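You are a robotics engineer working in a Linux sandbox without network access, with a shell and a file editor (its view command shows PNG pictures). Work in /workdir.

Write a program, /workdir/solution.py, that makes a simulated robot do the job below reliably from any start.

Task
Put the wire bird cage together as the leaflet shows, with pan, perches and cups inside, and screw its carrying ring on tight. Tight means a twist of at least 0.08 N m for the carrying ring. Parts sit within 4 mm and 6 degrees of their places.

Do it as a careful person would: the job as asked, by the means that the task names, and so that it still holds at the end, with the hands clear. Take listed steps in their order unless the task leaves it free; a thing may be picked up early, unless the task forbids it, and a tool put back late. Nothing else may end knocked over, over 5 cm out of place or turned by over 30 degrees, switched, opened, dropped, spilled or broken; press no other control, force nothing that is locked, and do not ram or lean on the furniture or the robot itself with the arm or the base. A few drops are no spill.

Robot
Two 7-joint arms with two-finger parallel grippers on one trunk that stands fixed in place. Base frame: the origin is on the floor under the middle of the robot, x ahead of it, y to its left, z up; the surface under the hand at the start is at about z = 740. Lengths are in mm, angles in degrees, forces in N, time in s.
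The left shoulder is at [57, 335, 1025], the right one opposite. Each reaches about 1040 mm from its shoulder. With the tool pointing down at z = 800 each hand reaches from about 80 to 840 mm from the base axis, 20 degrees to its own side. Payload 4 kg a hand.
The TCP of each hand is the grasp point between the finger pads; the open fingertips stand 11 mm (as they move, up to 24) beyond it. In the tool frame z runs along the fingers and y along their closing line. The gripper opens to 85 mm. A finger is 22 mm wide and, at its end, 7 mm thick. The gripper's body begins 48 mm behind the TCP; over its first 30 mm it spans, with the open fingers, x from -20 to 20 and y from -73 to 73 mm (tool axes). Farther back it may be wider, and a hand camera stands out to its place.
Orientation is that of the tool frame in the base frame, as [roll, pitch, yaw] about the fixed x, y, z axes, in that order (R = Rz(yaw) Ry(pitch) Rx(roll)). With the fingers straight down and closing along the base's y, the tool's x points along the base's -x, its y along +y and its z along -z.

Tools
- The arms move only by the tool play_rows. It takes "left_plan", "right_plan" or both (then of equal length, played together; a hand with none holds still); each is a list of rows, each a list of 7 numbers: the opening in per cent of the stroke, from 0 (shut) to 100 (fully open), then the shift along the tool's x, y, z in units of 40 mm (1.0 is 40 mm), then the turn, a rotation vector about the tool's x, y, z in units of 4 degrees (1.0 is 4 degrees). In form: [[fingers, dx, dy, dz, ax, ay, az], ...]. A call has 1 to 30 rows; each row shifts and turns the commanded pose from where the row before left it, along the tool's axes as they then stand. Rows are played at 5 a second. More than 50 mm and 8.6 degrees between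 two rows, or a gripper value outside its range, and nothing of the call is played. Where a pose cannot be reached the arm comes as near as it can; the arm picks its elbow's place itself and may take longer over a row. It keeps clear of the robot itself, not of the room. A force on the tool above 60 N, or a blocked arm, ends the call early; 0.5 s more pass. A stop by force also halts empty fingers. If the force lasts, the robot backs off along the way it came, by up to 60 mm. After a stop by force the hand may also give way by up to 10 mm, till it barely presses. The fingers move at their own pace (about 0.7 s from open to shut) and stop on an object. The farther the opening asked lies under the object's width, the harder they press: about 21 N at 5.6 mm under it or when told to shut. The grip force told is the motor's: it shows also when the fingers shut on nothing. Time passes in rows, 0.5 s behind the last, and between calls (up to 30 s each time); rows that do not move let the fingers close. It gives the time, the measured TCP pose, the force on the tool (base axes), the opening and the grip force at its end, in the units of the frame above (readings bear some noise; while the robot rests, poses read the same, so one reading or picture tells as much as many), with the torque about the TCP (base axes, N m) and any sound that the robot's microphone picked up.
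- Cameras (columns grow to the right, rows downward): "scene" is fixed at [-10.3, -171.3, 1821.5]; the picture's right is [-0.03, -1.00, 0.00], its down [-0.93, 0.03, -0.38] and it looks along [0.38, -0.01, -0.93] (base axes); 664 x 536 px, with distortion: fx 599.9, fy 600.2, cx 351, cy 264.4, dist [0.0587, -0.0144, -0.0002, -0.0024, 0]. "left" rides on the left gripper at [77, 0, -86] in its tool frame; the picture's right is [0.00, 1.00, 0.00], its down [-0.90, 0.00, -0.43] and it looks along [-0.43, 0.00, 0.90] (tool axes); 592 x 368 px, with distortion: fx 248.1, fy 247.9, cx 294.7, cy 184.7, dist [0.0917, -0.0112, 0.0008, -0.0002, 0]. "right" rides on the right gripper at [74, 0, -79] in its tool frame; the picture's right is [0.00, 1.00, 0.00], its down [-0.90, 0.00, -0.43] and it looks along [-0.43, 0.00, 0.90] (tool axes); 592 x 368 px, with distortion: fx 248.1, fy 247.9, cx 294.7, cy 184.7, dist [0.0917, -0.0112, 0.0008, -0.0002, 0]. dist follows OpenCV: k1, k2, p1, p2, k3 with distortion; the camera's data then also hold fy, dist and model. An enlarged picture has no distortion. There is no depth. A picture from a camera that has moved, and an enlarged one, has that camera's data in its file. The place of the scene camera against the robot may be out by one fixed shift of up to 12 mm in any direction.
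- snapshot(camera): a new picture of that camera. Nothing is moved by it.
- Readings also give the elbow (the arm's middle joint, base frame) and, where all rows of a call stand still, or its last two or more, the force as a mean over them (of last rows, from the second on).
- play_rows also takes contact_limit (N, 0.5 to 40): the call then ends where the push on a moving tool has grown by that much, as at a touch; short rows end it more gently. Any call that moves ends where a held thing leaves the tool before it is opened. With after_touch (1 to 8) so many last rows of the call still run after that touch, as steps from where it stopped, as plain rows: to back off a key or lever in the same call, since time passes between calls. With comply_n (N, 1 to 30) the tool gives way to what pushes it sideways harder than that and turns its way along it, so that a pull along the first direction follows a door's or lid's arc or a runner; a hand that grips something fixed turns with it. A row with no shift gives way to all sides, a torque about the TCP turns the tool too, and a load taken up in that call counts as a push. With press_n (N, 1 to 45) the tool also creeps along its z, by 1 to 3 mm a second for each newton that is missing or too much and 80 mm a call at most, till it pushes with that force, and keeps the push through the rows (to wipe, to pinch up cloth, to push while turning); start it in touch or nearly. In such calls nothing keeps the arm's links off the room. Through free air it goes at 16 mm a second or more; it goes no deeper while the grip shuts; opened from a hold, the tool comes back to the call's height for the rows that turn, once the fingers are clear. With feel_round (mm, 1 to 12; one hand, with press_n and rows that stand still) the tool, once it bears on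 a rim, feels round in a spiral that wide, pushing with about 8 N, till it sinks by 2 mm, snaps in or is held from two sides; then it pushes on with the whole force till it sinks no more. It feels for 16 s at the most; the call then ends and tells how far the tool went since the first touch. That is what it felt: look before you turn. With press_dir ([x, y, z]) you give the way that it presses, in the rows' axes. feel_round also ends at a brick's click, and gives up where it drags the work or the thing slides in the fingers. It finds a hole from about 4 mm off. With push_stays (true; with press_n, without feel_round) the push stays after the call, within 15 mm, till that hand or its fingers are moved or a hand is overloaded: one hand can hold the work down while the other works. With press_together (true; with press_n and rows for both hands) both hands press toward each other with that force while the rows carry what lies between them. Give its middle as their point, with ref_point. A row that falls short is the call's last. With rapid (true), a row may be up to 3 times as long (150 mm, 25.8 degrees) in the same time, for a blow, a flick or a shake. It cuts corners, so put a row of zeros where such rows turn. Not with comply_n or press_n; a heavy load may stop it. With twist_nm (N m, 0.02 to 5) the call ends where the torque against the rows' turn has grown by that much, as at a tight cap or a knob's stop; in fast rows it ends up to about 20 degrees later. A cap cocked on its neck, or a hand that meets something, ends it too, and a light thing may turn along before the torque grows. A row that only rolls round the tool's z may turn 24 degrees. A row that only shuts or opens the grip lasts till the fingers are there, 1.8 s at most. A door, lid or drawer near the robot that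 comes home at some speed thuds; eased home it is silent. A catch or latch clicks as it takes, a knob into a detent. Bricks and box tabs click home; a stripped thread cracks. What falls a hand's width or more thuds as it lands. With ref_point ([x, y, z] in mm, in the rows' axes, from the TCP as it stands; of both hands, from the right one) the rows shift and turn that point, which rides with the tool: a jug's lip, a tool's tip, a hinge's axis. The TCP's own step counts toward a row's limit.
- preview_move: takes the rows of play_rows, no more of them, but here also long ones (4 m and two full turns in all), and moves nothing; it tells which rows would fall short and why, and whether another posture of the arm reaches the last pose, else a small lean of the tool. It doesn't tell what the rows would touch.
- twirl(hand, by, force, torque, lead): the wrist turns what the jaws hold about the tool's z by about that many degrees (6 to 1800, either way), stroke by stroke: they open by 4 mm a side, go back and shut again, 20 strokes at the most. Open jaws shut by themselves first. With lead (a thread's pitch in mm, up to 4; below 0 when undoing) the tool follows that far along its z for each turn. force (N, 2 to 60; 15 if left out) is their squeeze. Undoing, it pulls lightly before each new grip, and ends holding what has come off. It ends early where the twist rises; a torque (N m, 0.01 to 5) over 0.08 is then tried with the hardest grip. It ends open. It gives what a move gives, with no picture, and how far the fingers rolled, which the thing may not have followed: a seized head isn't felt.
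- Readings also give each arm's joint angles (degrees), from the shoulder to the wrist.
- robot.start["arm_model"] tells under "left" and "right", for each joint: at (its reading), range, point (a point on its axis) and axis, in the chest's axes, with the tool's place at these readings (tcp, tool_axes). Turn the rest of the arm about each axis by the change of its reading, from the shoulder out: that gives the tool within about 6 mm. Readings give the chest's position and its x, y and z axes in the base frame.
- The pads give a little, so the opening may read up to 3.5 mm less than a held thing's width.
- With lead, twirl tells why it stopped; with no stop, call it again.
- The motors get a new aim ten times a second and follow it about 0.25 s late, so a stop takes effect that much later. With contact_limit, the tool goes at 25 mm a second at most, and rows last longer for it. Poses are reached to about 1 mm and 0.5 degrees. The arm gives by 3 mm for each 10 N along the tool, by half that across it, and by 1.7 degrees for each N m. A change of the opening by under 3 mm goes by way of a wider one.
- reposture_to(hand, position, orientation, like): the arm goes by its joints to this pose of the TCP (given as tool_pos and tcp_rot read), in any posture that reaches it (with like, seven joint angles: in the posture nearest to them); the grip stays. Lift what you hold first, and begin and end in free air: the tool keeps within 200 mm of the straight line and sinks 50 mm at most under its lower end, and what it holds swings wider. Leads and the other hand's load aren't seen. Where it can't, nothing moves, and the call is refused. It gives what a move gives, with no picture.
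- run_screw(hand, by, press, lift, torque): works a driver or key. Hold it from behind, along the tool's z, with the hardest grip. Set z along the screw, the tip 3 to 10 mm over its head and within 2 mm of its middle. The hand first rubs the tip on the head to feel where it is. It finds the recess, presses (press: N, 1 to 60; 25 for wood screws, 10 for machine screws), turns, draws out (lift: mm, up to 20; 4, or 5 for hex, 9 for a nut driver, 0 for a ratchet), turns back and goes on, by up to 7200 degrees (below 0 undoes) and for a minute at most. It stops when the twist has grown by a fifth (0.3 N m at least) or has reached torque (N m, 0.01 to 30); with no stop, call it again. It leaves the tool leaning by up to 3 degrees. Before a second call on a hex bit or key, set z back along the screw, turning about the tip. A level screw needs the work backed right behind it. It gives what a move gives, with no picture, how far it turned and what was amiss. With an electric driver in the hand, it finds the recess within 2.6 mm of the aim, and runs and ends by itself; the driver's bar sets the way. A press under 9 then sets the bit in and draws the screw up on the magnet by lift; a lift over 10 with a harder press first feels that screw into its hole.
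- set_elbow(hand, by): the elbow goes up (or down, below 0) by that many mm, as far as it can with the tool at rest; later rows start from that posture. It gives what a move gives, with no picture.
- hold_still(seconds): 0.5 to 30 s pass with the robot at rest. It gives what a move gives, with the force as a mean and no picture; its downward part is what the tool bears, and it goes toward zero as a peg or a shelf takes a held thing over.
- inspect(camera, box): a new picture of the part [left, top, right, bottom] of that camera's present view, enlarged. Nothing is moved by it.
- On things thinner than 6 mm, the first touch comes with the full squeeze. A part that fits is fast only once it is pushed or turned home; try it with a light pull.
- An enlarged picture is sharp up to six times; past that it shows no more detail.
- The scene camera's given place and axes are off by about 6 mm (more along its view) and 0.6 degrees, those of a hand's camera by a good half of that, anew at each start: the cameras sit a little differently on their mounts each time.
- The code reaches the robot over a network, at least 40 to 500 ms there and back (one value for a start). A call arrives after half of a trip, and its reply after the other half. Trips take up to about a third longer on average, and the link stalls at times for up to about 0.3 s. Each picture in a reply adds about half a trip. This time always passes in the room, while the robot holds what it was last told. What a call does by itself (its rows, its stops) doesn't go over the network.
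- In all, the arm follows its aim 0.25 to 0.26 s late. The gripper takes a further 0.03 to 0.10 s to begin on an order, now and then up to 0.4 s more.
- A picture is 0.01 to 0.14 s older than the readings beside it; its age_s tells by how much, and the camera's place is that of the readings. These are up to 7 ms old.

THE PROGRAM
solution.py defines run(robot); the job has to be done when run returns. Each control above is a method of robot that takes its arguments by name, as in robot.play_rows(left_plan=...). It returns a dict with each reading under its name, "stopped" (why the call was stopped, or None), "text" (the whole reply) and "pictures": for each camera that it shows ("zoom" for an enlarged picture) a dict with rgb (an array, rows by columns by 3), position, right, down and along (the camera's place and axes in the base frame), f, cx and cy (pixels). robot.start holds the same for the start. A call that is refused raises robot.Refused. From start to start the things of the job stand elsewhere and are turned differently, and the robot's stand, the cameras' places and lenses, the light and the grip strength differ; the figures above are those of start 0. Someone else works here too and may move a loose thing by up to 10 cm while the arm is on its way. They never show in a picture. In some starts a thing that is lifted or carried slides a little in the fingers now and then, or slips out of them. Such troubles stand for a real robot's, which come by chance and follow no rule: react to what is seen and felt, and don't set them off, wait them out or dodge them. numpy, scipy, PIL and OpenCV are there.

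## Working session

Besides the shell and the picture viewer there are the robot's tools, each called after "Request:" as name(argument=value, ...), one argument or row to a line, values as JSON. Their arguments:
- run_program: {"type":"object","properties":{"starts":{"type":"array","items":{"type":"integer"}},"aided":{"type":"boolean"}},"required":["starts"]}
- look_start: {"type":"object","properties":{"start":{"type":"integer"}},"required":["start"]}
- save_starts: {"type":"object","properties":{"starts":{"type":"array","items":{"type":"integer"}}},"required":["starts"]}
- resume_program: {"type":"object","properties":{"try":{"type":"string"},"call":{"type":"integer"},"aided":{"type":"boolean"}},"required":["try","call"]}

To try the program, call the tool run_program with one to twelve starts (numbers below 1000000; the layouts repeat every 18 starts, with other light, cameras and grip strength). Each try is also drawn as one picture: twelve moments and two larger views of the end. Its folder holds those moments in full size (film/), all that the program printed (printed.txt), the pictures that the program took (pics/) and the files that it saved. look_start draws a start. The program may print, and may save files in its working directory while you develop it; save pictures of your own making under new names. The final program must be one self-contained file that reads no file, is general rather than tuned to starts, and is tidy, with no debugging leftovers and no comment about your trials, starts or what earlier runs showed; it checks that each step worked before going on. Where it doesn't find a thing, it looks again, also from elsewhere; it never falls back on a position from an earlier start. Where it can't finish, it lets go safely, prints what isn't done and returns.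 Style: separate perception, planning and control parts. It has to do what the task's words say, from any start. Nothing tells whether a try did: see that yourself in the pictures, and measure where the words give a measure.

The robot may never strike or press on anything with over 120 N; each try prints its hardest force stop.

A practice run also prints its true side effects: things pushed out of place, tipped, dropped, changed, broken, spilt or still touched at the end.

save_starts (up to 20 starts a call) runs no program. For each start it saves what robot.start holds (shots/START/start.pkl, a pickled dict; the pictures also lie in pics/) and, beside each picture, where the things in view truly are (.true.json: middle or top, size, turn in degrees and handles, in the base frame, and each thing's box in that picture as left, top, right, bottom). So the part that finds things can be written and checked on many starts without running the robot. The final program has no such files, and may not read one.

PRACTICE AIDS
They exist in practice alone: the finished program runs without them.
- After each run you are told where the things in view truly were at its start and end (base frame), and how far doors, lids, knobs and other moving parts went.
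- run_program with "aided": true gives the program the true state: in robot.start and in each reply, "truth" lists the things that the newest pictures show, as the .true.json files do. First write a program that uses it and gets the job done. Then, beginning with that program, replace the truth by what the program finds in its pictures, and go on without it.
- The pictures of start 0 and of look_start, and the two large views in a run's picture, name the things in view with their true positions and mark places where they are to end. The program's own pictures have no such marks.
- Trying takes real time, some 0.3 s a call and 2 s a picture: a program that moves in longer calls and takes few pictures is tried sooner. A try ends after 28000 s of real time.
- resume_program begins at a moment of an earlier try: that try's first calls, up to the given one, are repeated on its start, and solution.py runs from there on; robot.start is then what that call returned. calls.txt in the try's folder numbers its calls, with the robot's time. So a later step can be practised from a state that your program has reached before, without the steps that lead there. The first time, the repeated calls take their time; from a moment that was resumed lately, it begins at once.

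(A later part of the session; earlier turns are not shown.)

```bash
cd /workdir; ls; wc -l src/*; cat src/i_job.py
```

```text
dev
old
pics
runs
shots
solution.py
src
start0
view
    89 src/a_geometry.py
   297 src/b_shapes.py
   197 src/c_fitting.py
   188 src/d_spotting.py
   285 src/e_planning.py
   232 src/f_control.py
   284 src/g_cell.py
   162 src/h_choosing.py
   409 src/i_job.py
  2143 total

# ----------------------------------------------------------------------------
# Control: taking parts and setting them into the cage
# ----------------------------------------------------------------------------

TIGHT = 0.2     # N m, well over the twist that is asked for


class Handler:
    """Carries out one plan. `origin` is a pose at which the part can be put down again."""

    def __init__(self, cell, plan):
        self.cell, self.plan, self.origin, self.setbacks = cell, plan, plan.part.pose @ plan.stance, 0
        self.arm, self.part, self.recipe = plan.arm, plan.part, plan.recipe

    def pick(self):
        """Takes the part from where it rests, or from the other hand."""
        cell, arm, part, grip = self.cell, self.arm, self.part, self.plan.grip
        part.pose, arm.clear_opening = part.pose @ self.plan.stance, grip.opening
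        cell.travel(arm, standoff(arm, grip, part.pose @ grip.pose), opening=grip.opening)
        cell.refine(arm, part)
        goal = part.pose @ grip.pose
        arm.aim = arm.pose
        arm.play(stride(arm.pose, goal @ shift(z=-POISE), step=25), grip.opening, comply_n=STIFF)
        arm.nudge(goal @ shift(z=-POISE), [(0, 0, 15)], min(1.5, (grip.opening - grip.width) / 6))
        if arm.feel(goal[:3, 3] - arm.pose[:3, 3], 4) and apart(arm.pose, goal)[0] > 6:
            raise Lost(part, "cannot be got at")
        if carry(goal, [0, 0, fingertip(grip.width)])[2] < lowest(part.shape, part.pose) + 3 and lean(part.pose) > 45:
            arm.press(2.5, [arm.aim] * 5)
        arm.grasp(part, grip.width)

    def look_at_load(self):
        """Corrects how the part lies in the hand, unless it is a wall that the hand's camera sees edge-on."""
        arm, shape = self.arm, self.part.shape
        if not shape.fittings or abs((inverse(arm.grip) @ arm.mount)[1, 3]) > 30:
            view = arm.look(carry(arm.held, shape.corners), 15)
            with contextlib.suppress(Trouble):
                self.cell.find_load(arm, [view], leeway((1.5, 0.7, 1.5, 1, 2, 1), inverse(arm.grip)))

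    def offer(self):
        """Holds the part out for the other hand."""
        self.cell.travel(self.arm, self.plan.stage @ inverse(self.arm.grip))
        self.look_at_load()
        self.part.pose = self.arm.held

    def let_go(self):
        arm = self.arm
        arm.release(self.plan.grip.opening)
        arm.slide(-STANDOFF * arm.pose[:3, 2])

    def put_down(self, pose):
        """Lowers the part till it stands at about that pose, and lets go."""
        arm = self.arm
        self.cell.travel(arm, shift(z=45) @ pose @ inverse(arm.grip))
        self.look_at_load()
        arm.nudge(shift(z=28) @ pose @ inverse(arm.grip), carry(arm.grip, self.recipe.spots), 1)
        if not arm.feel(-Z * 40, 2.5):
            raise Trouble(f"the {self.part.name} finds nothing to stand on")
        if self.part.shape.fittings and arm.held[2, 3] > pose[2, 3] + 15:
            arm.press(4, [arm.aim] * 3, feel_round=4)
        arm.press(2.5, [arm.aim] * 4)
        self.part.pose = shift(z=pose[2, 3] - arm.held[2, 3]) @ arm.held
        self.let_go()

    def seat_pose(self):
        return self.cell.base.pose @ self.plan.seat

    def height(self):
        """Of the held part over its seat."""
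        return self.arm.held[2, 3] - self.seat_pose()[2, 3]

    def line_up(self, height, tolerance):
        if self.awkward():
            raise Trouble(f"the {self.part.name} has slid in the fingers")
        goal = shift(z=height) @ self.seat_pose() @ inverse(self.arm.grip)
        self.arm.nudge(goal, carry(self.arm.grip, self.recipe.spots), tolerance)

    def post_watcher(self, unlike=None):
        """Brings the other hand to where it sees the part enter, if it can from well beside the direction `unlike`."""
        arm, place = self.arm, self.seat_pose()
        facing, entry = heading(place[:3, 0]), place @ shift(z=self.recipe.entry + 5)

        def liking(outward):
            sameness = 0 if unlike is None else max(32 - angle_between(outward, unlike), 0) / 5
            return (abs(wrapped(heading(outward) - facing, 180)) / 45 - 1.2) ** 2 + sameness

        elevations = (22, 28, 35) if self.part.shape is ROOF else (35, 42, 28, 20)
        self.cell.face(arm.other, entry[:3, 3], (350, 320, 390, 430), elevations, liking,
                       [arm.pose, place @ inverse(arm.grip)], carry(entry, self.recipe.spots))

    def measure(self):
        """Looks how the held part and the base lie."""
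        cell, arm, shape = self.cell, self.arm, self.part.shape
        part_points, base_points = carry(arm.held, shape.corners), carry(cell.base.pose, BASE.corners)
        if self.recipe.watched:
            part_view = base_view = arm.other.look(np.vstack([part_points, base_points]))
        else:
            part_view, base_view = arm.look(part_points), arm.look(base_points)
        cell.find_load(arm, [part_view], leeway(self.recipe.slack, inverse(arm.grip)))
        cell.find_base([base_view], [(arm.held, shape)])

    def triangulate(self):
        """Measures the part against the base in close views from two sides."""
        cell, arm, watcher = self.cell, self.arm, self.arm.other
        entry = self.seat_pose() @ shift(z=self.recipe.entry)

        def close_views():
            return [watcher.look([carry(arm.held, spot), carry(entry, spot)], 25) for spot in self.recipe.spots]

        views = close_views()
        with contextlib.suppress(NoWay):
            self.post_watcher(unlike=-(watcher.pose @ watcher.mount)[:3, 2])
            views += close_views()
        cell.find_load(arm, views, leeway((2, 2, 2, 0.6, 0.6, 0.6)))
        cell.find_base(views, [(arm.held, self.part.shape)])

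    def awkward(self):
        """Whether the part has slid so far in the fingers that the hand cannot take it to its seat."""
        cell, arm = self.cell, self.arm
        if self.plan.seat is None or cell.base.pose is None or apart(inverse(arm.grip), self.plan.grip.pose)[1] < 5:
            return False
        hand = Mover(arm.reach, hand_shape(round(arm.gap)).skin, cell.obstacles(), cell.table)
        poses = [shift(z=height) @ self.seat_pose() @ inverse(arm.grip) for height in (0, 30, 60)]
        return any(hand.room(pose) < 0 or np.isinf(arm.reach.strain(pose)) for pose in poses)

    def lower(self):
        """Takes the lined-up part down to its seat. Returns whether it got there."""
        arm, entry, slides = self.arm, self.recipe.entry, self.part.shape.fittings is not None
        touched = arm.feel(-Z * (self.height() - (entry - 12 if slides else 1)), 3)
        if touched and self.recipe.watched and self.height() > entry - 4:
            say("felt at", to_twist(inverse(self.seat_pose()) @ arm.held))
            arm.press(4, [arm.aim] * 3, feel_round=3)
        if slides:
            if self.height() > entry - 5:
                return False
            arm.slide(-Z * (self.height() - 22))
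            arm.feel(-Z * (self.height() - 2), 6)
        arm.press(4, [arm.aim] * 6)
        if 2.5 <= self.height() < 15:
            self.measure()
        say("landed", to_twist(inverse(self.seat_pose()) @ arm.held), arm.force)
        return self.height() < 2.5

    def centre(self):
        """Shifts the pan, which nothing guides, to the middle of the floor on which it has landed."""
        cell, arm = self.cell, self.arm
        for _ in range(2):
            view = arm.other.look(np.vstack([carry(arm.held, PAN.corners), carry(cell.base.pose, BASE.corners)]))
            cell.find_base([view], [(arm.held, PAN)])
            seat = self.seat_pose()
            fit = locate([view], PAN, seat, resting(seat, 3, 0.5, 0.3, 1.5), cell.obstacles())
            offset = (seat - fit.pose)[:3, 3] * (1, 1, 0)
            say("centre", round(fit.quality, 2), offset)
            if fit.quality < SURE_FIT or np.linalg.norm(offset) < 1.4:
                break
            goal = shift(*(offset + 3 * Z)) @ arm.pose
            arm.slide(3 * Z)
            arm.nudge(goal, [(0, 0, 0)], 0.5)
            arm.press(4, [arm.aim] * 6)

    def set_in(self):
        cell, arm, recipe, part = self.cell, self.arm, self.recipe, self.part
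        clear = hover(recipe, self.plan.seat)
        ready = recipe.entry + 7 if recipe.watched else clear - 12
        for attempt in range(3):
            if attempt == 0 or recipe.peek:
                cell.travel(arm, shift(z=clear) @ self.seat_pose() @ inverse(arm.grip) @ shift(-recipe.peek))
            if attempt == 0 and recipe.watched:
                self.post_watcher()
            self.measure()
            if recipe.watched:
                if self.height() > clear - 20:
                    self.line_up(clear - 15, 1.2 if part.shape is PAN else 2)
                if part.shape is PAN:
                    arm.feel(Z * (ready - self.height()), 3)
                self.triangulate()
            self.line_up(ready, recipe.play)
            if self.lower():
                break
            say("stuck", to_twist(inverse(self.seat_pose()) @ arm.held))
            arm.slide(Z * (ready - self.height()))
        else:
            raise Trouble(f"the {part.name} does not go in")
        if part.shape is PAN:
            self.centre()
        part.seat, part.pose = self.plan.seat, self.seat_pose()
        arm.slide(1.5 * Z)
        arm.release(self.plan.grip.width + recipe.release)
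        arm.slide(Z * max(cell.base.pose[2, 3] + POST_TOP + (60 if recipe.watched else 100) - arm.pose[2, 3], 45))

    def find_roof(self, more=()):
        """Corrects the cage's pose from the view of its roof."""
        arm, roof = self.arm, self.cell.one(ROOF)
        views = [arm.look(carry(roof.pose, ROOF.corners)), *more]
        fit = locate(views, ROOF, roof.pose, resting(roof.pose, 2, 1.5, 0.3, 0.7), [(arm.held, RING)])
        if fit.quality < GOOD_FIT:
            raise Lost(self.cell.base)
        self.cell.set_base(fit.pose @ inverse(roof.seat))

    def on_stud(self):
        offset = (inverse(self.seat_pose()) @ self.arm.held)[:3, 3]
        return self.part.shape is RING and np.hypot(*offset[:2]) < 5 and abs(offset[2]) < self.recipe.entry

    def onto_stud(self):
        """Sets the ring on the roof's stud, turned so that the wrist has a half turn in hand."""
        cell, arm = self.cell, self.arm
        self.plan.seat = min(self.recipe.places[0], key=lambda seat: max(
            abs(arm.reach.roll(cell.base.pose @ seat @ turn(Z, -angle) @ inverse(arm.grip))) for angle in (0, 90, 180)))
        cell.travel(arm, shift(z=30) @ self.seat_pose() @ inverse(arm.grip))
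        view = arm.look(carry(arm.held, RING.corners), 25)
        cell.find_load(arm, [view], leeway(self.recipe.slack, inverse(arm.grip)))
        self.find_roof([view])
        self.line_up(15, self.recipe.play)
        arm.feel(-Z * 14, 3)
        arm.press(5, [arm.aim] * 4)
        if self.height() > self.recipe.entry - 1.5:
            arm.press(4, [arm.aim] * 3, feel_round=2.5)
        if not self.on_stud():
            raise Trouble("the carrying ring does not go onto the stud")

    def turned(self, angles):
        """Tool poses that turn the ring inward by these angles."""
        return [self.arm.aim @ self.arm.grip @ turn(Z, -angle) @ inverse(self.arm.grip) for angle in angles]

    def half_turn(self):
        """Turns the ring on by half a turn, or till it is tight. Returns whether it is."""
        arm, begun = self.arm, heading(self.arm.held[:3, 0])
        for _ in range(12):
            left = 180 - (begun - heading(arm.held[:3, 0]) + 20) % 360 + 20
            if arm.moment[2] >= TIGHT or (left < 8 and arm.moment[2] < TIGHT / 2):
                break
            if arm.moment[2] >= TIGHT / 2 or arm.press(5, self.turned(np.arange(left, 0, -10)[::-1]), twist_nm=0.15):
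                arm.press(5, self.turned((1, 2, 2, 2)))
        say("stroke", round(self.height(), 2), arm.force, arm.moment, arm.gap)
        return arm.moment[2] >= TIGHT

    def screw_on(self):
        arm, ring = self.arm, self.part
        if not self.on_stud():
            self.onto_stud()
        start, strokes = self.height(), 0
        while not self.half_turn():
            strokes += 1
            if strokes > 5 and start - self.height() < 1:
                raise Trouble("the carrying ring does not take the thread")
            ring.pose = arm.held
            arm.release(50)
            if strokes > 24:
                raise Lost(ring, "does not get tight")
            arm.play(self.turned(range(-20, -181, -20)))
            arm.grasp(ring, self.plan.grip.width)
        ring.pose, ring.seat = arm.held, inverse(self.cell.base.pose) @ arm.held
        arm.release(40)
        arm.slide(Z * 70)


# ----------------------------------------------------------------------------
# The job
# ----------------------------------------------------------------------------

MOST_SETBACKS = 9


class Job:
    """Goes through the leaflet's steps, checks each part and starts over with it after a setback."""

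    def __init__(self, robot):
        self.cell = Cell(robot)
        self.scout, self.planner, self.handler = Scout(self.cell), Planner(self.cell), None

    def take(self, tasks):
        for _, part in tasks:
            if part.pose is None:
                self.scout.find(part)
        plan = self.planner.choose(tasks)
        self.handler = handler = Handler(self.cell, plan)
        handler.pick()
        if plan.seat is None or not handler.on_stud():
            self.cell.back_off(plan.arm)

    def hand_over(self):
        giver = self.handler
        giver.offer()
        plan = self.planner.takeover(giver.recipe, giver.part, giver.part.pose, giver.arm, giver.arm.pose)
        if not np.isfinite(plan.cost):
            raise NoWay(f"the other hand cannot take the {plan.part.name}")
        taker = Handler(self.cell, plan)
        taker.pick()
        self.handler, taker.origin = taker, self.planner.refuge(plan.part, plan.arm)
        giver.let_go()

    def deliver(self):
        handler, plan = self.handler, self.handler.plan
        if plan.part.shape is RING and plan.seat is not None:
            handler.screw_on()
        elif plan.seat is not None:
            handler.set_in()
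        elif plan.grip.aloft:
            self.hand_over()
        else:
            handler.put_down(plan.stage)

    def check(self):
        """Makes sure that the part which was just let go sits in its place."""
        cell, handler, part = self.cell, self.handler, self.handler.part
        arm = handler.arm.other if handler.recipe.watched else handler.arm
        corners = carry(part.pose, part.shape.corners)

        # Nothing but its weight holds the pan, so it has to be measured; the others are either in or out.
        spread, aside, enough = ((4, 0.5, 0.3, 2), 2.6, 0.75) if part.shape is PAN else ((1.5, 2, 1, 1), 3.8, FAIR_FIT)

        def sits(views):
            fit = locate(views, part.shape, part.pose, resting(part.pose, *spread), cell.obstacles(part))
            offset = fit.pose[:3, 3] - part.pose[:3, 3]
            say("check", part.name, round(fit.quality, 2), to_twist(inverse(part.pose) @ fit.pose))
            return (fit.quality >= enough and np.hypot(*offset[:2]) < aside and abs(offset[2]) < 5
                    and apart(fit.pose, part.pose)[1] < 5)

        views = [] if handler.recipe.watched else [arm.look(corners)]
        if part.shape is not RING:
            views.append(arm.look(np.vstack([corners, carry(cell.base.pose, BASE.corners)])))
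        if not ((part.shape is RING or cell.sees_base(views[-1:])) and sits(views)):
            close, wide = self.scout.study([corners, carry(cell.base.pose, BASE.corners)], 350)
            cell.find_base(wide)
            if not sits(close):
                part.seat = None
                raise Lost(part, "does not sit in its place")
        self.handler = None

    def recover(self):
        """Gets the hands clear. A part that keeps giving trouble is put down, to be taken in another way."""
        cell, handler = self.cell, self.handler
        for arm in sorted(cell.arms, key=lambda arm: arm.load is not None):
            if arm.load is None and arm.gap < arm.clear_opening - 2:
                arm.fingers(arm.clear_opening)
            cell.back_off(arm)
        if handler and handler.arm.load:
            handler.setbacks += 1
            if handler.setbacks > 2:
                self.planner.shun(handler.plan, 1.5)
            if handler.setbacks > 2 or handler.awkward():
                handler.put_down(handler.origin)

    def advance(self, tasks):
        if self.cell.base.pose is None:
            self.scout.find(self.cell.base)
        elif self.handler and self.handler.arm.load:
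            self.deliver()
        elif self.handler and self.handler.part.seat is not None:
            self.check()
        else:
            self.handler = None
            self.take(tasks)

    def persist(self, action, finished):
        """Repeats an action till its aim is reached, recovering from what goes wrong."""
        setbacks, troubled = 0, False
        while not finished():
            try:
                if troubled:
                    troubled = False
                    self.recover()
                action()
            except Trouble as trouble:
                print(f"Setback: {trouble}.")
                setbacks, troubled = setbacks + 1, True
                if setbacks > MOST_SETBACKS:
                    raise
                if self.handler and not self.handler.arm.load:
                    self.planner.shun(self.handler.plan, 0.4 if isinstance(trouble, Lost) else 1.5)

    def step(self, *recipes):
        def tasks():
            return [(recipe, part) for recipe in recipes for part in self.cell.all(recipe.shape) if part.seat is None]
        self.persist(lambda: self.advance(tasks()), lambda: not tasks() and self.handler is None)

    def assemble(self):
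        cell = self.cell
        for arm in cell.arms:
            arm.calibrate()
        self.persist(self.scout.survey, lambda: self.scout.surveyed)
        self.step(pan_recipe())
        self.step(wall_recipe(LONG_WALL, (0, 2)))
        self.step(*map(wall_recipe, (DOOR_WALL, RINGED_WALL), self.planner.ends()))
        self.step(perch_recipe())
        self.step(cup_recipe(cell.one(RINGED_WALL).seat))
        self.step(roof_recipe())
        self.step(ring_recipe())

    def stand_down(self):
        """Puts down what is still held and takes the hands away."""
        for arm in self.cell.arms:
            if arm.load:
                with contextlib.suppress(Trouble):
                    self.cell.back_off(arm)
                    self.handler.put_down(self.handler.origin)
            with contextlib.suppress(Trouble):
                self.cell.back_off(arm)
                self.cell.park(arm)


def run(robot):
    job = Job(robot)
    try:
        job.assemble()
    except Trouble as trouble:
        left = [thing.name for thing in job.cell.things if thing.seat is None and thing.shape not in (BASE, RACK, LEAFLET)]
        print(f"Giving up because {trouble}. Not fitted: {', '.join(left) or 'nothing, but the last check is open'}.")
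    job.stand_down()
```

```bash
cd /workdir; cat dev/lg2.sh; cat dev/w.py; cat dev/build.sh; cat dev/x_ringed.py; ls dev runs | head -150
```

```text
#!/bin/bash
# dev/lg2.sh RUN from to : raw line numbers, condensed
f=$(ls /workdir/runs/$1*/log.txt)
sed -n "${2:-1},${3:-\$}p" $f | grep -v -E " inspect | every row is in reach" | sed -E 's/ +(left|right) joints allow a turn[^|]*//; s/play_rows //; s/_plan//; s/, .comply_n.: 30.0/,S/; s/contact_limit/cl/; s/\[.v[0-9]+_(c[0-9]+[lr]).*/\1/; s/ M\[[^]]*\]//; s/, .press_dir.: \[[^]]*\]//; s/stopped in row ([0-9]+) \([a-z]+ hand\):/r\1/; s/the force on the tool changed by as much.*/touch/' | { [ -n "$J" ] && cat || sed -E 's/ J\[[^]]*\]//'; } | tr -d "'" | cut -c1-${W:-190}
import traceback
_print, _run = print, run
def print(*a): _print(*a); log("!!", *a)
def say(*a): log("##", *a)
def _wrap(cls, name, after=None):
    inner = getattr(cls, name)
    def outer(self, *a, **k):
        log(f">> {name}", *[x.name if isinstance(x, Thing) else "" for x in a], f"cpu {time.process_time():.0f}")
        r = inner(self, *a, **k)
        if after: after(self, r, *a)
        return r
    setattr(cls, name, outer)
def _plan(self, p, *a):
    g = p.recipe.grips.index(p.grip) if p.grip in p.recipe.grips else "H%d" % p.recipe.holds.index(p.grip)
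    log(f"## plan {p.part.name} {p.arm.side} grip {g} cost {p.cost:.2f} from {pstr(p.part.pose)} to {pstr(p.seat if p.seat is not None else p.stage)}")
def _stock(self, r, *a):
    for t in self.cell.things: log("## thing", t.name, None if t.pose is None else pstr(t.pose))
def _checked(self, r, *a):
    log("## DONE call", _count["call"], "t", self.cell.arms[0].robot.last["time_s"], f"real {time.time() - _t0:.0f}")
_wrap(Planner, "choose", _plan); _wrap(Scout, "survey", _stock); _wrap(Job, "check", _checked)
_wrap(Arm, "calibrate", lambda self, r: log("## calibrated", r))
for c, n in ((Scout, "examine"), (Scout, "find"), (Scout, "search"), (Scout, "take_stock"), (Job, "recover"), (Job, "hand_over"), (Job, "stand_down"), (Handler, "pick"),
             (Handler, "set_in"), (Handler, "put_down"), (Handler, "lower"), (Handler, "screw_on")): _wrap(c, n)
_t0 = time.time()
def run(robot):
    try: _run(Spy(robot))
    except Exception:
        log("!!", traceback.format_exc()); _print("CRASH", traceback.format_exc()[-300:])
#!/bin/bash
# no args: the final program; with args: + dev hooks + given files
cd /workdir
if [ $# -eq 0 ]; then cat src/[a-z]_*.py > solution.py
else cat src/[a-z]_*.py dev/draw.py dev/hooks.py "$@" > solution.py; fi
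python3 -c "
import ast;ast.parse(open('solution.py').read())" && python3 -m pyflakes solution.py 2>/dev/null; wc -l solution.py
def _assemble(self):
    cell = self.cell
    for arm in cell.arms: arm.calibrate()
    self.persist(self.scout.survey, lambda: self.scout.surveyed)
    self.step(wall_recipe(LONG_WALL, (0, 2)))
    self.step(wall_recipe(RINGED_WALL, (1, 3)))
Job.assemble = _assemble
dev:
all3.sh
ba.py
build.sh
cal16.pkl
draw.py
e1.py
e2.py
e3.py
e4.py
ex.py
hooks.py
js.sh
layouts.py
lg.sh
lg2.sh
lib.py
m1.py
m10.py
m11.py
m12.py
m13.py
m14.py
m15.py
m16.py
m17.py
m18.py
m19.py
m2.py
m20.py
m21.py
m22.py
m23.py
m3.py
m4.py
m5.py
m6.py
m7.py
m8.py
m9.py
meas.py
mock.py
mont.py
p.py
panstat.py
par.pkl
resume.sh
smoke.py
src_026
src_028
src_031
src_032
src_034
sw.py
t1.py
t10.py
t11.py
t12.py
t2.py
t3.py
t4.py
t5.py
t6.py
t7.py
t8.py
t9.py
truths.py
v1.py
v2.py
v3.py
v4.py
v5.py
w.py
walls16.pkl
x1.py
x2.py
x3.py
x4.py
x5.py
x6.py
x7.py
x_ringed.py
x_wall.py
xcommon.py

runs:
002_start1
003_start4
004_start4
005_start16
006_start16
007_start16
008_start16
009_start16
010_start16
011_start16
012_start16
013_start1
014_start12
015_start12
015_start7
016_start7
017_start12
018_start12
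019_start1
020_start1
021_start3
022_start20
023_start18
023_start19
023_start21
023_start22
023_start23
023_start24
023_start25
023_start26
023_start27
024_start28
024_start29
024_start30
024_start31
024_start32
024_start33
024_start34
024_start35
025_start36
025_start37
025_start38
025_start39
025_start40
025_start41
025_start42
025_start43
025_start44
025_start45
025_start46
025_start47
026_start54
026_start55
026_start56
026_start57
026_start59
026_start61
026_start62
026_start65
027_start56
028_start72
028_start74
028_start75
```

```bash
cd /workdir; cat src/a_geometry.py src/f_control.py
```

```text
import contextlib
import itertools
from collections import Counter
from dataclasses import dataclass, field
from functools import cached_property, lru_cache

import cv2
import numpy as np
from scipy.sparse.csgraph import dijkstra
from scipy.spatial.transform import Rotation


# ----------------------------------------------------------------------------
# Rigid frames (4 x 4 matrices; mm and degrees)
# ----------------------------------------------------------------------------

X, Y, Z = np.eye(3)
SAME = np.eye(4)


def frame(axes=np.eye(3), origin=(0, 0, 0)):
    result = np.eye(4)
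    result[:3, :3] = axes
    result[:3, 3] = origin
    return result


def shift(x=0.0, y=0.0, z=0.0):
    return frame(origin=(x, y, z))


def turn(axis, degrees):
    return frame(Rotation.from_rotvec(np.multiply(axis, degrees), degrees=True).as_matrix())


def level(x, y, z, yaw):
    return shift(x, y, z) @ turn(Z, yaw)


def inverse(pose):
    return frame(pose[:3, :3].T, -pose[:3, :3].T @ pose[:3, 3])


def carry(pose, points):
    """Points of the frame `pose`, expressed in its parent."""
    return np.asarray(points, float) @ pose[:3, :3].T + pose[:3, 3]


def from_twist(twist):
    """The frame for three shifts and a rotation vector."""
    return frame(Rotation.from_rotvec(twist[3:], degrees=True).as_matrix(), twist[:3])


def to_twist(pose):
    return np.r_[pose[:3, 3], Rotation.from_matrix(pose[:3, :3]).as_rotvec(degrees=True)]


def apart(first, second):
    """Distance and angle between two frames."""
    twist = to_twist(inverse(first) @ second)
    return np.linalg.norm(twist[:3]), np.linalg.norm(twist[3:])


def unit(vectors):
    vectors = np.asarray(vectors, float)
    return vectors / np.maximum(np.linalg.norm(vectors, axis=-1, keepdims=True), 1e-9)


def angle_between(first, second):
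    return np.degrees(np.arccos(np.clip((unit(first) * unit(second)).sum(-1), -1, 1)))


def heading(vector):
    return np.degrees(np.arctan2(vector[1], vector[0]))


def lean(pose):
    """Angle between a frame's z and the vertical."""
    return angle_between(pose[:3, 2], Z)


def levelled(pose):
    return level(*pose[:3, 3], heading(pose[:3, 0]))


def wrapped(degrees, period=360):
    return (degrees + period / 2) % period - period / 2


# ----------------------------------------------------------------------------
# Control: moving an arm, and looking through its camera
# ----------------------------------------------------------------------------

STIFF = 30.0    # rows that would give way only at this force run straighter than plain ones
PLAIN_POSTURE = [-20, 20, 0, 75, 0, 85, 0]


class Trouble(Exception):
    """A step did not go as planned."""


class NoWay(Trouble):
    """A hand cannot get to where it is wanted."""


class Lost(Trouble):
    """A thing is not where it was thought to be."""

    def __init__(self, thing, how="is not where it was"):
        super().__init__(f"the {thing.name} {how}")
        thing.leave()


@dataclass(eq=False)
class Thing:
    """`pose` is None while the thing is carried or lost; `seat` is its frame in the base's once it is fitted."""
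    name: str
    shape: Shape
    pose: np.ndarray = None
    seat: np.ndarray = None
    last: np.ndarray = None

    def leave(self):
        """Keeps the pose only as the last one known."""
        if self.pose is not None:
            self.last, self.pose = self.pose, None


def camera_frame(picture):
    return frame(np.c_[picture["right"], picture["down"], picture["along"]], picture["position"])


class Arm:
    """One arm with its gripper and camera. `load` is the held thing and `grip` its pose in the tool frame."""

    def __init__(self, robot, side):
        start = robot.start
        self.robot, self.side, self.other = robot, side, None
        self.reach = Reach(start["arm_model"][side], frame(np.array(start["chest axes"]).T, start["chest position"]))
        self.read(start)
        self.lens = start["pictures"][side]
        stated = inverse(self.pose) @ camera_frame(self.lens)
        self.mount = frame(Rotation.from_matrix(stated[:3, :3]).as_matrix(), stated[:3, 3])
        self.aim, self.opening, self.clear_opening = self.pose, FULL_GAP, 0.0
        self.load, self.grip, self.load_width = None, SAME, 0.0

    @property
    def held(self):
        """The pose of the load."""
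        return self.pose @ self.grip

    def read(self, reply):
        def reading(name):
            return np.array(reply[f"{self.side}_{name}"], float)
        axes = Rotation.from_euler("xyz", reading("tcp_rot"), degrees=True).as_matrix()
        self.pose, self.elbow = frame(axes, reading("tool_pos")), reading("elbow")
        self.force, self.moment, self.gap = reading("wrist_force"), reading("moment"), float(reading("finger_gap"))
        self.joints = reading("joint angles")

    def call(self, control, **arguments):
        try:
            reply = getattr(self.robot, control)(**arguments)
        except self.robot.Refused as refusal:
            raise Trouble(f"{control} was refused: {refusal}") from refusal
        for arm in (self, self.other):
            if f"{arm.side}_tool_pos" in reply:
                arm.read(reply)
        return reply

    def rows(self, poses):
        steps = (to_twist(inverse(a) @ b) / [40, 40, 40, 4, 4, 4] for a, b in zip([self.aim, *poses], poses))
        return [[100 * self.opening / FULL_GAP, *map(float, step)] for step in steps]

    def play(self, poses, opening=None, **options):
        """Moves through poses, one a row. Returns why the arm stopped early, or None."""
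        self.opening = self.opening if opening is None else float(np.clip(opening, 0, FULL_GAP))
        rows, stopped = self.rows(poses), None
        while rows and not stopped:
            stopped = self.call("play_rows", **{f"{self.side}_plan": rows[:30]}, **options)["stopped"]
            rows = rows[30:]
        distance, angle = apart(self.pose, poses[-1])
        self.aim = self.pose if stopped or distance > 4 or angle > 1.5 else poses[-1]
        for arm in (self, self.other):
            arm.mind_load(stopped or "")
        return stopped

    def mind_load(self, stopped):
        if self.load and (self.gap < 0.4 * self.load_width or f"{self.side} hand): the held thing left" in stopped):
            part, self.load = self.load, None
            part.pose = self.held
            raise Lost(part, "has slipped out of the fingers")

    def grasp(self, part, width):
        """Shuts the fingers on a part of that width."""
        self.fingers(0)
        if abs(self.gap - width) > np.clip(0.15 * width, 1.5, 3.6):
            raise Lost(part, "is not between the fingers")
        self.load, self.grip, self.load_width = part, inverse(self.pose) @ part.pose, self.gap
        part.leave()

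    def release(self, opening):
        self.load = None
        self.fingers(opening)

    def path(self, legs):
        """Poses a row apart along legs of (end pose, whole turns)."""
        poses = [self.aim]
        for end, turns in legs:
            if turns or max(apart(poses[-1], end)) > 0.05:
                poses += stride(poses[-1], end, turns)
        return poses[1:] or poses

    def can_follow(self, path):
        """Whether the joints allow a path from the arm's present posture."""
        rows = self.rows(path[::-1][::1 + len(path) // 30][::-1])
        return "short" not in self.call("preview_move", **{f"{self.side}_plan": rows})["text"]

    def follow(self, path, opening=None):
        """Moves along a path through free air, and raises the elbow where it has sunk on the way."""
        stopped = self.play(path, opening)
        distance, angle = apart(self.pose, path[-1])
        if stopped or distance > 12 or angle > 5:
            raise Trouble(f"the {self.side} hand ended {distance:.0f} mm and {angle:.0f} degrees short: {stopped}")
        sag = self.reach.joints(self.pose)[0][2] - self.elbow[2]
        if sag > 32:
            self.call("set_elbow", hand=self.side, by=float(sag - 14))

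    @property
    def wound(self):
        """Whether the shoulder or the wrist has flipped over, which leaves its joints little range."""
        return abs(self.joints[2]) > 100 or self.joints[5] < 0

    def unwind(self, pose):
        """Goes by the joints to a pose in the arm's plain posture."""
        angles = Rotation.from_matrix(pose[:3, :3]).as_euler("xyz", degrees=True)
        self.call("reposture_to", hand=self.side, position=pose[:3, 3].tolist(), orientation=angles.tolist(),
                  like=PLAIN_POSTURE)
        self.aim = self.pose
        self.mind_load("")

    def nudge(self, goal, points, tolerance):
        """Brings points of the tool frame over their places at `goal`, as near as the arm's finest steps allow."""
        for attempt in range(8):
            errors = carry(goal, points) - carry(self.pose, points)
            turned = apart(self.pose, goal)[1] > 0.8 or abs(errors - errors.mean(0))[:, :2].max() > 0.45
            aside = np.linalg.norm(errors[:, :2], axis=1).max()
            if not turned and aside < tolerance + 0.05 * attempt and abs(errors[:, 2].mean()) < 1:
                break
            self.aim = self.pose
            self.play(stride(self.pose, goal if turned else shift(*errors.mean(0)) @ self.pose), comply_n=STIFF)

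    def slide(self, way, opening=None):
        """Moves straight by `way` at a moderate pace."""
        stopped = self.play(stride(self.aim, shift(*way) @ self.aim, step=25), opening, comply_n=STIFF)
        if stopped:
            raise Trouble(f"the {self.side} hand was stopped: {stopped}")

    def feel(self, way, force):
        """Moves straight by `way` until the push has grown by `force`. Returns whether it touched."""
        shares = np.linspace(0, 1, 2 + int(np.linalg.norm(way) / 6))[1:]
        poses = between(self.aim, shift(*way) @ self.aim, shares)
        return self.play(poses, comply_n=STIFF, contact_limit=force) is not None

    def press(self, force, poses, **options):
        """Pushes straight down with `force` while going through poses."""
        downward = [float(part) for part in -self.pose[2, :3]]
        stopped = self.play(poses, press_n=force, press_dir=downward, **options)
        self.aim = self.pose
        return stopped

    def fingers(self, opening):
        self.play([self.aim], opening)

    def window(self, points, margin):
        """The box of the camera's picture that holds the points, enlarged six times at most."""
        local = carry(inverse(self.pose @ self.mount), points)
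        flat = np.clip(local[:, :2] / np.maximum(local[:, 2:], 20), -1.5, 1.5)
        squared, (k1, k2) = (flat ** 2).sum(1, keepdims=True), self.lens["dist"][:2]
        pixels = flat * (1 + k1 * squared + k2 * squared ** 2) * self.lens["f"] + (self.lens["cx"], self.lens["cy"])
        border = margin * self.lens["f"] / max(local[:, 2].mean(), 20)
        size = np.array(self.lens["rgb"].shape[1::-1])
        low, high = np.clip(pixels.min(0) - border, 0, size), np.clip(pixels.max(0) + border, 0, size)
        half = size / 2 * np.clip(((high - low) / size).max(), 1 / 6, 1)
        middle = np.clip((low + high) / 2, half, size - half)
        return [int(round(edge)) for edge in (*(middle - half), *(middle + half))]

    def look(self, points=None, margin=10):
        """An enlarged view of the points, or the camera's whole view."""
        window = [0, 0, *self.lens["rgb"].shape[1::-1]] if points is None else self.window(points, margin)
        picture = self.call("inspect", camera=self.side, box=window)["pictures"]["zoom"]
        hands = [(arm.pose, hand_shape(round(arm.gap))) for arm in (self, self.other)]
        return View(picture, self.pose @ self.mount, hands)

    def calibrate(self):
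        """Finds how the camera sits on the hand from its view of the open fingers."""
        view = self.look(carry(self.pose, PADS.corners), 5)
        view.screens = []
        play = leeway((2, 2, 2, 0.35, 0.35, 0.35), self.mount)
        for offset in sorted(itertools.product((0, -5, 5), (1, -3, 5), (2, -4, 7, 12)), key=np.linalg.norm):
            fit = locate([view], PADS, self.pose @ shift(*offset), play)
            if fit.quality > 0.85:
                self.mount = inverse(fit.pose) @ view.pose
                return True
        return False

    def skin(self, opening=None):
        """The outer points of the hand and its load, in the tool frame."""
        hand = hand_shape(round(self.gap if opening is None else opening)).skin
        return hand if self.load is None else np.vstack([hand, carry(self.grip, self.load.shape.skin)])

    def obstacles(self, pose=None):
        """The hand and its links, and then its load, as the other arm has to avoid them."""
        pose = self.pose if pose is None else pose
        elbow, wrist = self.reach.joints(pose, self.elbow - self.reach.shoulder)
        held = [] if self.load is None else [(pose @ self.grip, self.load.shape)]
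        return [(pose, hand_shape(round(self.gap))), limb(elbow, wrist), limb(self.reach.shoulder, elbow), *held]

    def room_from_other(self, pose, opening=None):
        return Mover(self.reach, self.skin(opening), self.other.obstacles(), -np.inf).room(pose)
```

```bash
cd /workdir; cat src/g_cell.py
```

```text
# ----------------------------------------------------------------------------
# Control: both arms among the things on the table
# ----------------------------------------------------------------------------

KIT = [("leaflet", LEAFLET), ("base", BASE), ("rack", RACK), ("door wall", DOOR_WALL), ("ringed wall", RINGED_WALL),
       *[("long wall", LONG_WALL)] * 2, *[("perch", PERCH)] * 2, ("roof", ROOF), ("pan", PAN), *[("cup", CUP)] * 2,
       ("carrying ring", RING)]
SURE_FIT, GOOD_FIT, FAIR_FIT = 0.8, 0.6, 0.5     # the least of them will do where there is little leeway


class Cell:
    """The arms and what is known of the things around them."""

    def __init__(self, robot):
        self.arms = left, right = Arm(robot, "left"), Arm(robot, "right")
        left.other, right.other = right, left
        self.table = 740.0
        self.things = [Thing(name, shape) for name, shape in KIT]
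        self.base, self.rack = self.one(BASE), self.one(RACK)

    def all(self, *shapes):
        return [thing for thing in self.things if thing.shape in shapes]

    def one(self, shape):
        return self.all(shape)[0]

    def obstacles(self, but=None):
        return [(thing.pose, thing.shape) for thing in self.things if thing is not but and thing.pose is not None]

    def set_base(self, pose):
        self.base.pose = pose
        for thing in self.things:
            if thing.seat is not None:
                thing.pose = pose @ thing.seat

    def mover(self, arm, more=(), but=None, opening=None):
        return Mover(arm.reach, arm.skin(opening), self.obstacles(but) + list(more), self.table)

    def attempt(self, arm, goals, opening=None):
        """Takes a hand to the first of the goals to which there is a free way. Returns whether there was one."""
        mover = self.mover(arm, arm.other.obstacles(), opening=opening)
        for goal in (goal for goal in goals if arm.room_from_other(goal, opening) > 5):
            for turns in mover.turns(arm.pose, goal, arm.elbow - arm.reach.shoulder, arm.joints[6]):
                legs = mover.way(arm.pose, goal, turns)
                if legs is not None and arm.can_follow(arm.path(legs)):
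                    arm.follow(arm.path(legs), opening)
                    return True
        return False

    def travel(self, arm, *goals, opening=None):
        """Takes a hand to one of the goals. Where need be, the other hand makes room or the arm is unwound first."""
        idle = [] if arm.other.load else [arm.other]
        if idle and arm.room_from_other(goals[0], opening) < MARGIN:
            self.park(idle.pop())
        if arm.wound and not arm.load:
            self.park(arm)
        hindrances = [*idle, arm]
        while not self.attempt(arm, goals, opening):
            if not hindrances:
                raise NoWay(f"there is no free way for the {arm.side} hand")
            self.park(hindrances.pop(0))

    def park(self, arm):
        """Moves a hand up and out to its own side, and leaves its arm in the plain posture."""
        side, height = np.sign(arm.reach.shoulder[1]), self.table + 400
        spots = [level(ahead, side * out, height, 180) @ DOWN for ahead, out in ((480, 500), (420, 600), (520, 400))]
        parked = max(apart(arm.pose, spots[0])) < 10 or self.attempt(arm, spots)
        raised = parked or self.attempt(arm, [shift(z=max(height - 50 - arm.pose[2, 3], 0)) @ arm.pose])
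        if not raised and arm.pose[2, 3] < height - 110:
            raise NoWay(f"the {arm.side} hand cannot make room")
        if arm.wound or not parked:
            arm.unwind(spots[0])

    def back_off(self, arm):
        """Lifts a hand straight out of whatever it is in or near."""
        mover = self.mover(arm, () if arm.load else arm.other.obstacles(), arm.load)
        least = LIFT if arm.pose[2, 3] < self.table + 200 else 0
        poses = ((height, shift(z=height) @ arm.pose) for height in np.arange(least, 200, 20))
        height = next((height for height, pose in poses if mover.room(pose) > 12 and arm.reach.excess(pose).max() < 1), least)
        if height:
            arm.aim = arm.pose
            arm.slide(Z * height)

    def face(self, arm, target, distances, elevations, liking=lambda outward: 0, other_at=(), spots=()):
        """Takes a hand to where its camera sees `target` and the `spots`.

        `liking` prices the direction from the target to the camera; `other_at` are poses that the other hand has to stay free to take.
        """
        options = []
        for distance, elevation, bearing in itertools.product(distances, elevations, range(0, 360, 12)):
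            pose = gaze(arm.mount, target, bearing, elevation, distance)
            cost = (arm.reach.effort(pose) + liking(-(pose @ arm.mount)[:3, 2])
                    + 0.0005 * apart(arm.pose, pose)[0] + 0.003 * abs(arm.reach.roll(pose) - arm.joints[6])
                    + 0.02 * abs(elevation - elevations[0]) + 0.003 * abs(distance - distances[0]))
            if np.isfinite(cost):
                options.append((cost, pose))
        mover = self.mover(arm, [solid for pose in other_at for solid in arm.other.obstacles(pose)], opening=FULL_GAP)
        screens, points = arm.other.obstacles()[:3] if other_at else [], np.array([target, *spots])

        def serves(pose):
            eye = (pose @ arm.mount)[:3, 3]
            hidden = (shape.hides(carry(inverse(at), points), carry(inverse(at), eye)).any() for at, shape in screens)
            return mover.room(pose) > 35 and not any(hidden)

        poses = []
        for _, pose in sorted(options, key=lambda option: option[0]):
            if len(poses) < 5 and all(np.linalg.norm((pose - other)[:3, 3]) > 100 for other in poses) and serves(pose):
                poses.append(pose)
        if not poses:
            raise NoWay(f"the {arm.side} hand has no place to look from")
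        self.travel(arm, *poses, opening=FULL_GAP)

    def refine(self, arm, thing):
        """Takes a close look at a thing, which the other hand may be holding, and corrects its pose."""
        view = arm.look(carry(thing.pose, thing.shape.corners), 14)
        if thing is arm.other.load:
            stance = inverse(arm.other.held) @ thing.pose
            self.find_load(arm.other, [view], roughly(thing.shape, arm.other.held))
            thing.pose = arm.other.held @ stance
            return
        fit = locate([view], thing.shape, thing.pose, roughly(thing.shape, thing.pose), self.obstacles(thing))
        if fit.quality < GOOD_FIT:
            raise Lost(thing)
        thing.pose = fit.pose

    def sees_base(self, views, more=()):
        """Corrects the base's pose if the views show it near where it was. Returns whether they do."""
        for spread, enough in (((1.5, 1, 0.2, 0.6), FAIR_FIT), ((5, 1.5, 0.3, 2.5), GOOD_FIT)):
            fit = locate(views, BASE, self.base.pose, resting(self.base.pose, *spread),
                         [*self.obstacles(self.base), *more])
            if fit.quality >= enough:
                self.set_base(fit.pose)
                return True
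        return False

    def find_base(self, views, more=()):
        if not self.sees_base(views, more):
            raise Lost(self.base)

    def find_load(self, arm, views, play):
        """Corrects how a part lies in the hand from views that show it. It may have slid between the pads."""
        shape, others = arm.load.shape, self.obstacles(arm.load)
        fit = locate(views, shape, arm.held, play, others)
        if fit.quality < SURE_FIT:
            grips = (shift(z=15 + out) @ turn(Y, angle) @ shift(z=-15) @ arm.grip for out in (0, 6) for angle in (0, -12, 12))
            slid = max((locate(views, shape, arm.pose @ grip, leeway((3, 0.7, 3, 1, 5, 1), inverse(grip)), others)
                        for grip in grips), key=lambda fit: fit.quality)
            fit = slid if slid.quality > fit.quality + 0.08 else fit
        if fit.quality < GOOD_FIT:
            raise Trouble(f"the {arm.load.name} in the {arm.side} hand cannot be made out")
        arm.grip = inverse(arm.pose) @ fit.pose


# ----------------------------------------------------------------------------
# Control: looking for things
# ----------------------------------------------------------------------------

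TABLE_AREA, BACKGROUND = ((200, -800), (850, 500)), ((620, -500), (1000, 400))
STATIONS = [("left", 420, 280, 0), ("left", 570, 240, 33), ("right", 420, -140, 0), ("right", 550, -140, 33),
            ("right", 550, -560, 33), ("right", 420, -560, 0)]


class Scout:
    """Finds things with the cameras on the hands."""

    def __init__(self, cell):
        self.cell, self.surveyed = cell, False

    def heights(self):
        """Things rest on the table, on a board or on the base."""
        return self.cell.table - 3, self.cell.table + FLOOR_Z

    def known(self, thing):
        """What else is in the pictures; the cage's parts go with the base."""
        return [(other.pose, other.shape) for other in self.cell.things if other is not thing and other.pose is not None
                and not (thing is self.cell.base and other.seat is not None)]

    def sweep(self):
        """Views of the whole table from above."""
        views = []
        for side, ahead, across, pitch in STATIONS:
            arm = next(arm for arm in self.cell.arms if arm.side == side)
            if arm.load is None:
                station = shift(ahead, across, self.cell.table + 350) @ turn(Y, -pitch) @ turn(Z, 180) @ DOWN
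                self.cell.travel(arm, station, opening=FULL_GAP)
                views.append(arm.look())
        return views

    def study(self, groups, distance, facing=None):
        """For each group of points, close views from two sides, both askew to the direction `facing` if it is given."""
        middle, views = np.vstack(groups).mean(0), [[] for _ in groups]
        arms = sorted((arm for arm in self.cell.arms if arm.load is None),
                      key=lambda arm: np.linalg.norm(middle - arm.reach.shoulder))

        def liking(outward):
            askew = 0 if facing is None else (abs(wrapped(heading(outward) - facing, 180)) / 40 - 1) ** 2
            return askew + sum(max(32 - angle_between(outward, view.eye - middle), 0) / 8 for view in views[0])

        for arm in np.repeat(arms, 2):
            if len(views[0]) < 2:
                with contextlib.suppress(NoWay):
                    self.cell.face(arm, middle, (distance, distance + 60, distance + 140), (58, 50, 66), liking)
                    for seen, points in zip(views, groups):
                        seen.append(arm.look(points, 25))
        if not views[0]:
            raise NoWay("no hand has a place to look from")
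        return views

    def accept(self, thing, fit):
        if fit.quality >= GOOD_FIT:
            thing.pose = fit.pose
            if thing is self.cell.base:
                turned = thing.last is not None and fit.pose[:3, 0] @ thing.last[:3, 0] < 0
                self.cell.set_base(fit.pose @ turn(Z, 180 * turned))
        return thing.pose is not None

    def examine(self, thing, guess):
        """Looks closely whether a thing is near a guess."""
        shape, known = thing.shape, self.known(thing)
        facing = heading(guess[:3, 1]) if shape.fittings and lean(guess) < 45 else None
        views = self.study([carry(guess, shape.corners)], 240 + shape.radius, facing)[0]
        middle = carry(guess, shape.middle)[:2]
        guesses = spot(views, shape, (middle - 25, middle + 25), self.heights(), known, 4)
        return self.accept(thing, recognise(views, shape, [guess, *guesses], known))

    def search(self, thing, views, area, tries):
        """Examines the likeliest places in the views, one after the other."""
        ruled_out = []
        for _ in range(tries):
            guess = spot(views, thing.shape, area, self.heights(), self.known(thing) + ruled_out)[0]
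            if self.examine(thing, guess):
                return True
            ruled_out.append((guess, thing.shape))
        return False

    def find(self, thing):
        """Looks for a thing where it last was, then round about and then all over the table."""
        for arm in self.cell.arms:
            if arm.load:
                self.cell.park(arm)
        if thing.last is not None:
            middle = np.array([*carry(thing.last, thing.shape.middle)[:2], self.cell.table])
            around = middle + 170 * np.array([X, Y, -X, -Y])
            views = self.study([around], 400)[0]
            fit = recognise(views, thing.shape, [thing.last], self.known(thing))
            if fit.quality >= GOOD_FIT and self.examine(thing, fit.pose):
                return
            if self.search(thing, views, (around.min(0)[:2], around.max(0)[:2]), 2):
                return
        if not self.search(thing, self.sweep(), TABLE_AREA, 4):
            raise Trouble(f"the {thing.name} cannot be found")

    def take_stock(self):
        """Looks which of the walls and perches are in their places in the rack."""
        cell = self.cell
        parts = cell.all(DOOR_WALL, RINGED_WALL, LONG_WALL, PERCH)
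        for part, place in zip(parts, RACK_PLACES):
            part.pose = cell.rack.pose @ place
        groups = [carry(part.pose, part.shape.corners) for part in parts]
        for part, views in zip(parts, self.study(groups, 400, heading(cell.rack.pose[:3, 1]))):
            part.leave()
            self.accept(part, recognise(views, part.shape, [part.last], self.known(part)))

    def survey(self):
        """Finds the things on the table, the large ones first. What is missed here is looked for when it is needed."""
        cell, views = self.cell, self.sweep()
        for thing in cell.things:
            thing.pose = None
        for thing in cell.all(LEAFLET, BASE, RACK, ROOF, PAN):
            known, area = self.known(thing), BACKGROUND if thing.shape is LEAFLET else TABLE_AREA
            guess = spot(views, thing.shape, area, self.heights(), known)[0]
            fit = recognise(views, thing.shape, [guess], known)
            if thing.shape is LEAFLET:
                thing.pose = guess
            elif not self.accept(thing, fit) and not self.search(thing, views, area, 2):
                self.find(thing)
            if thing is cell.base:
                cell.table = thing.pose[2, 3]
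            if thing is cell.rack:
                self.take_stock()
        for thing in cell.things:
            if thing.pose is None and thing.shape is not PERCH:
                self.search(thing, views, TABLE_AREA, 3)
        self.surveyed = True
```

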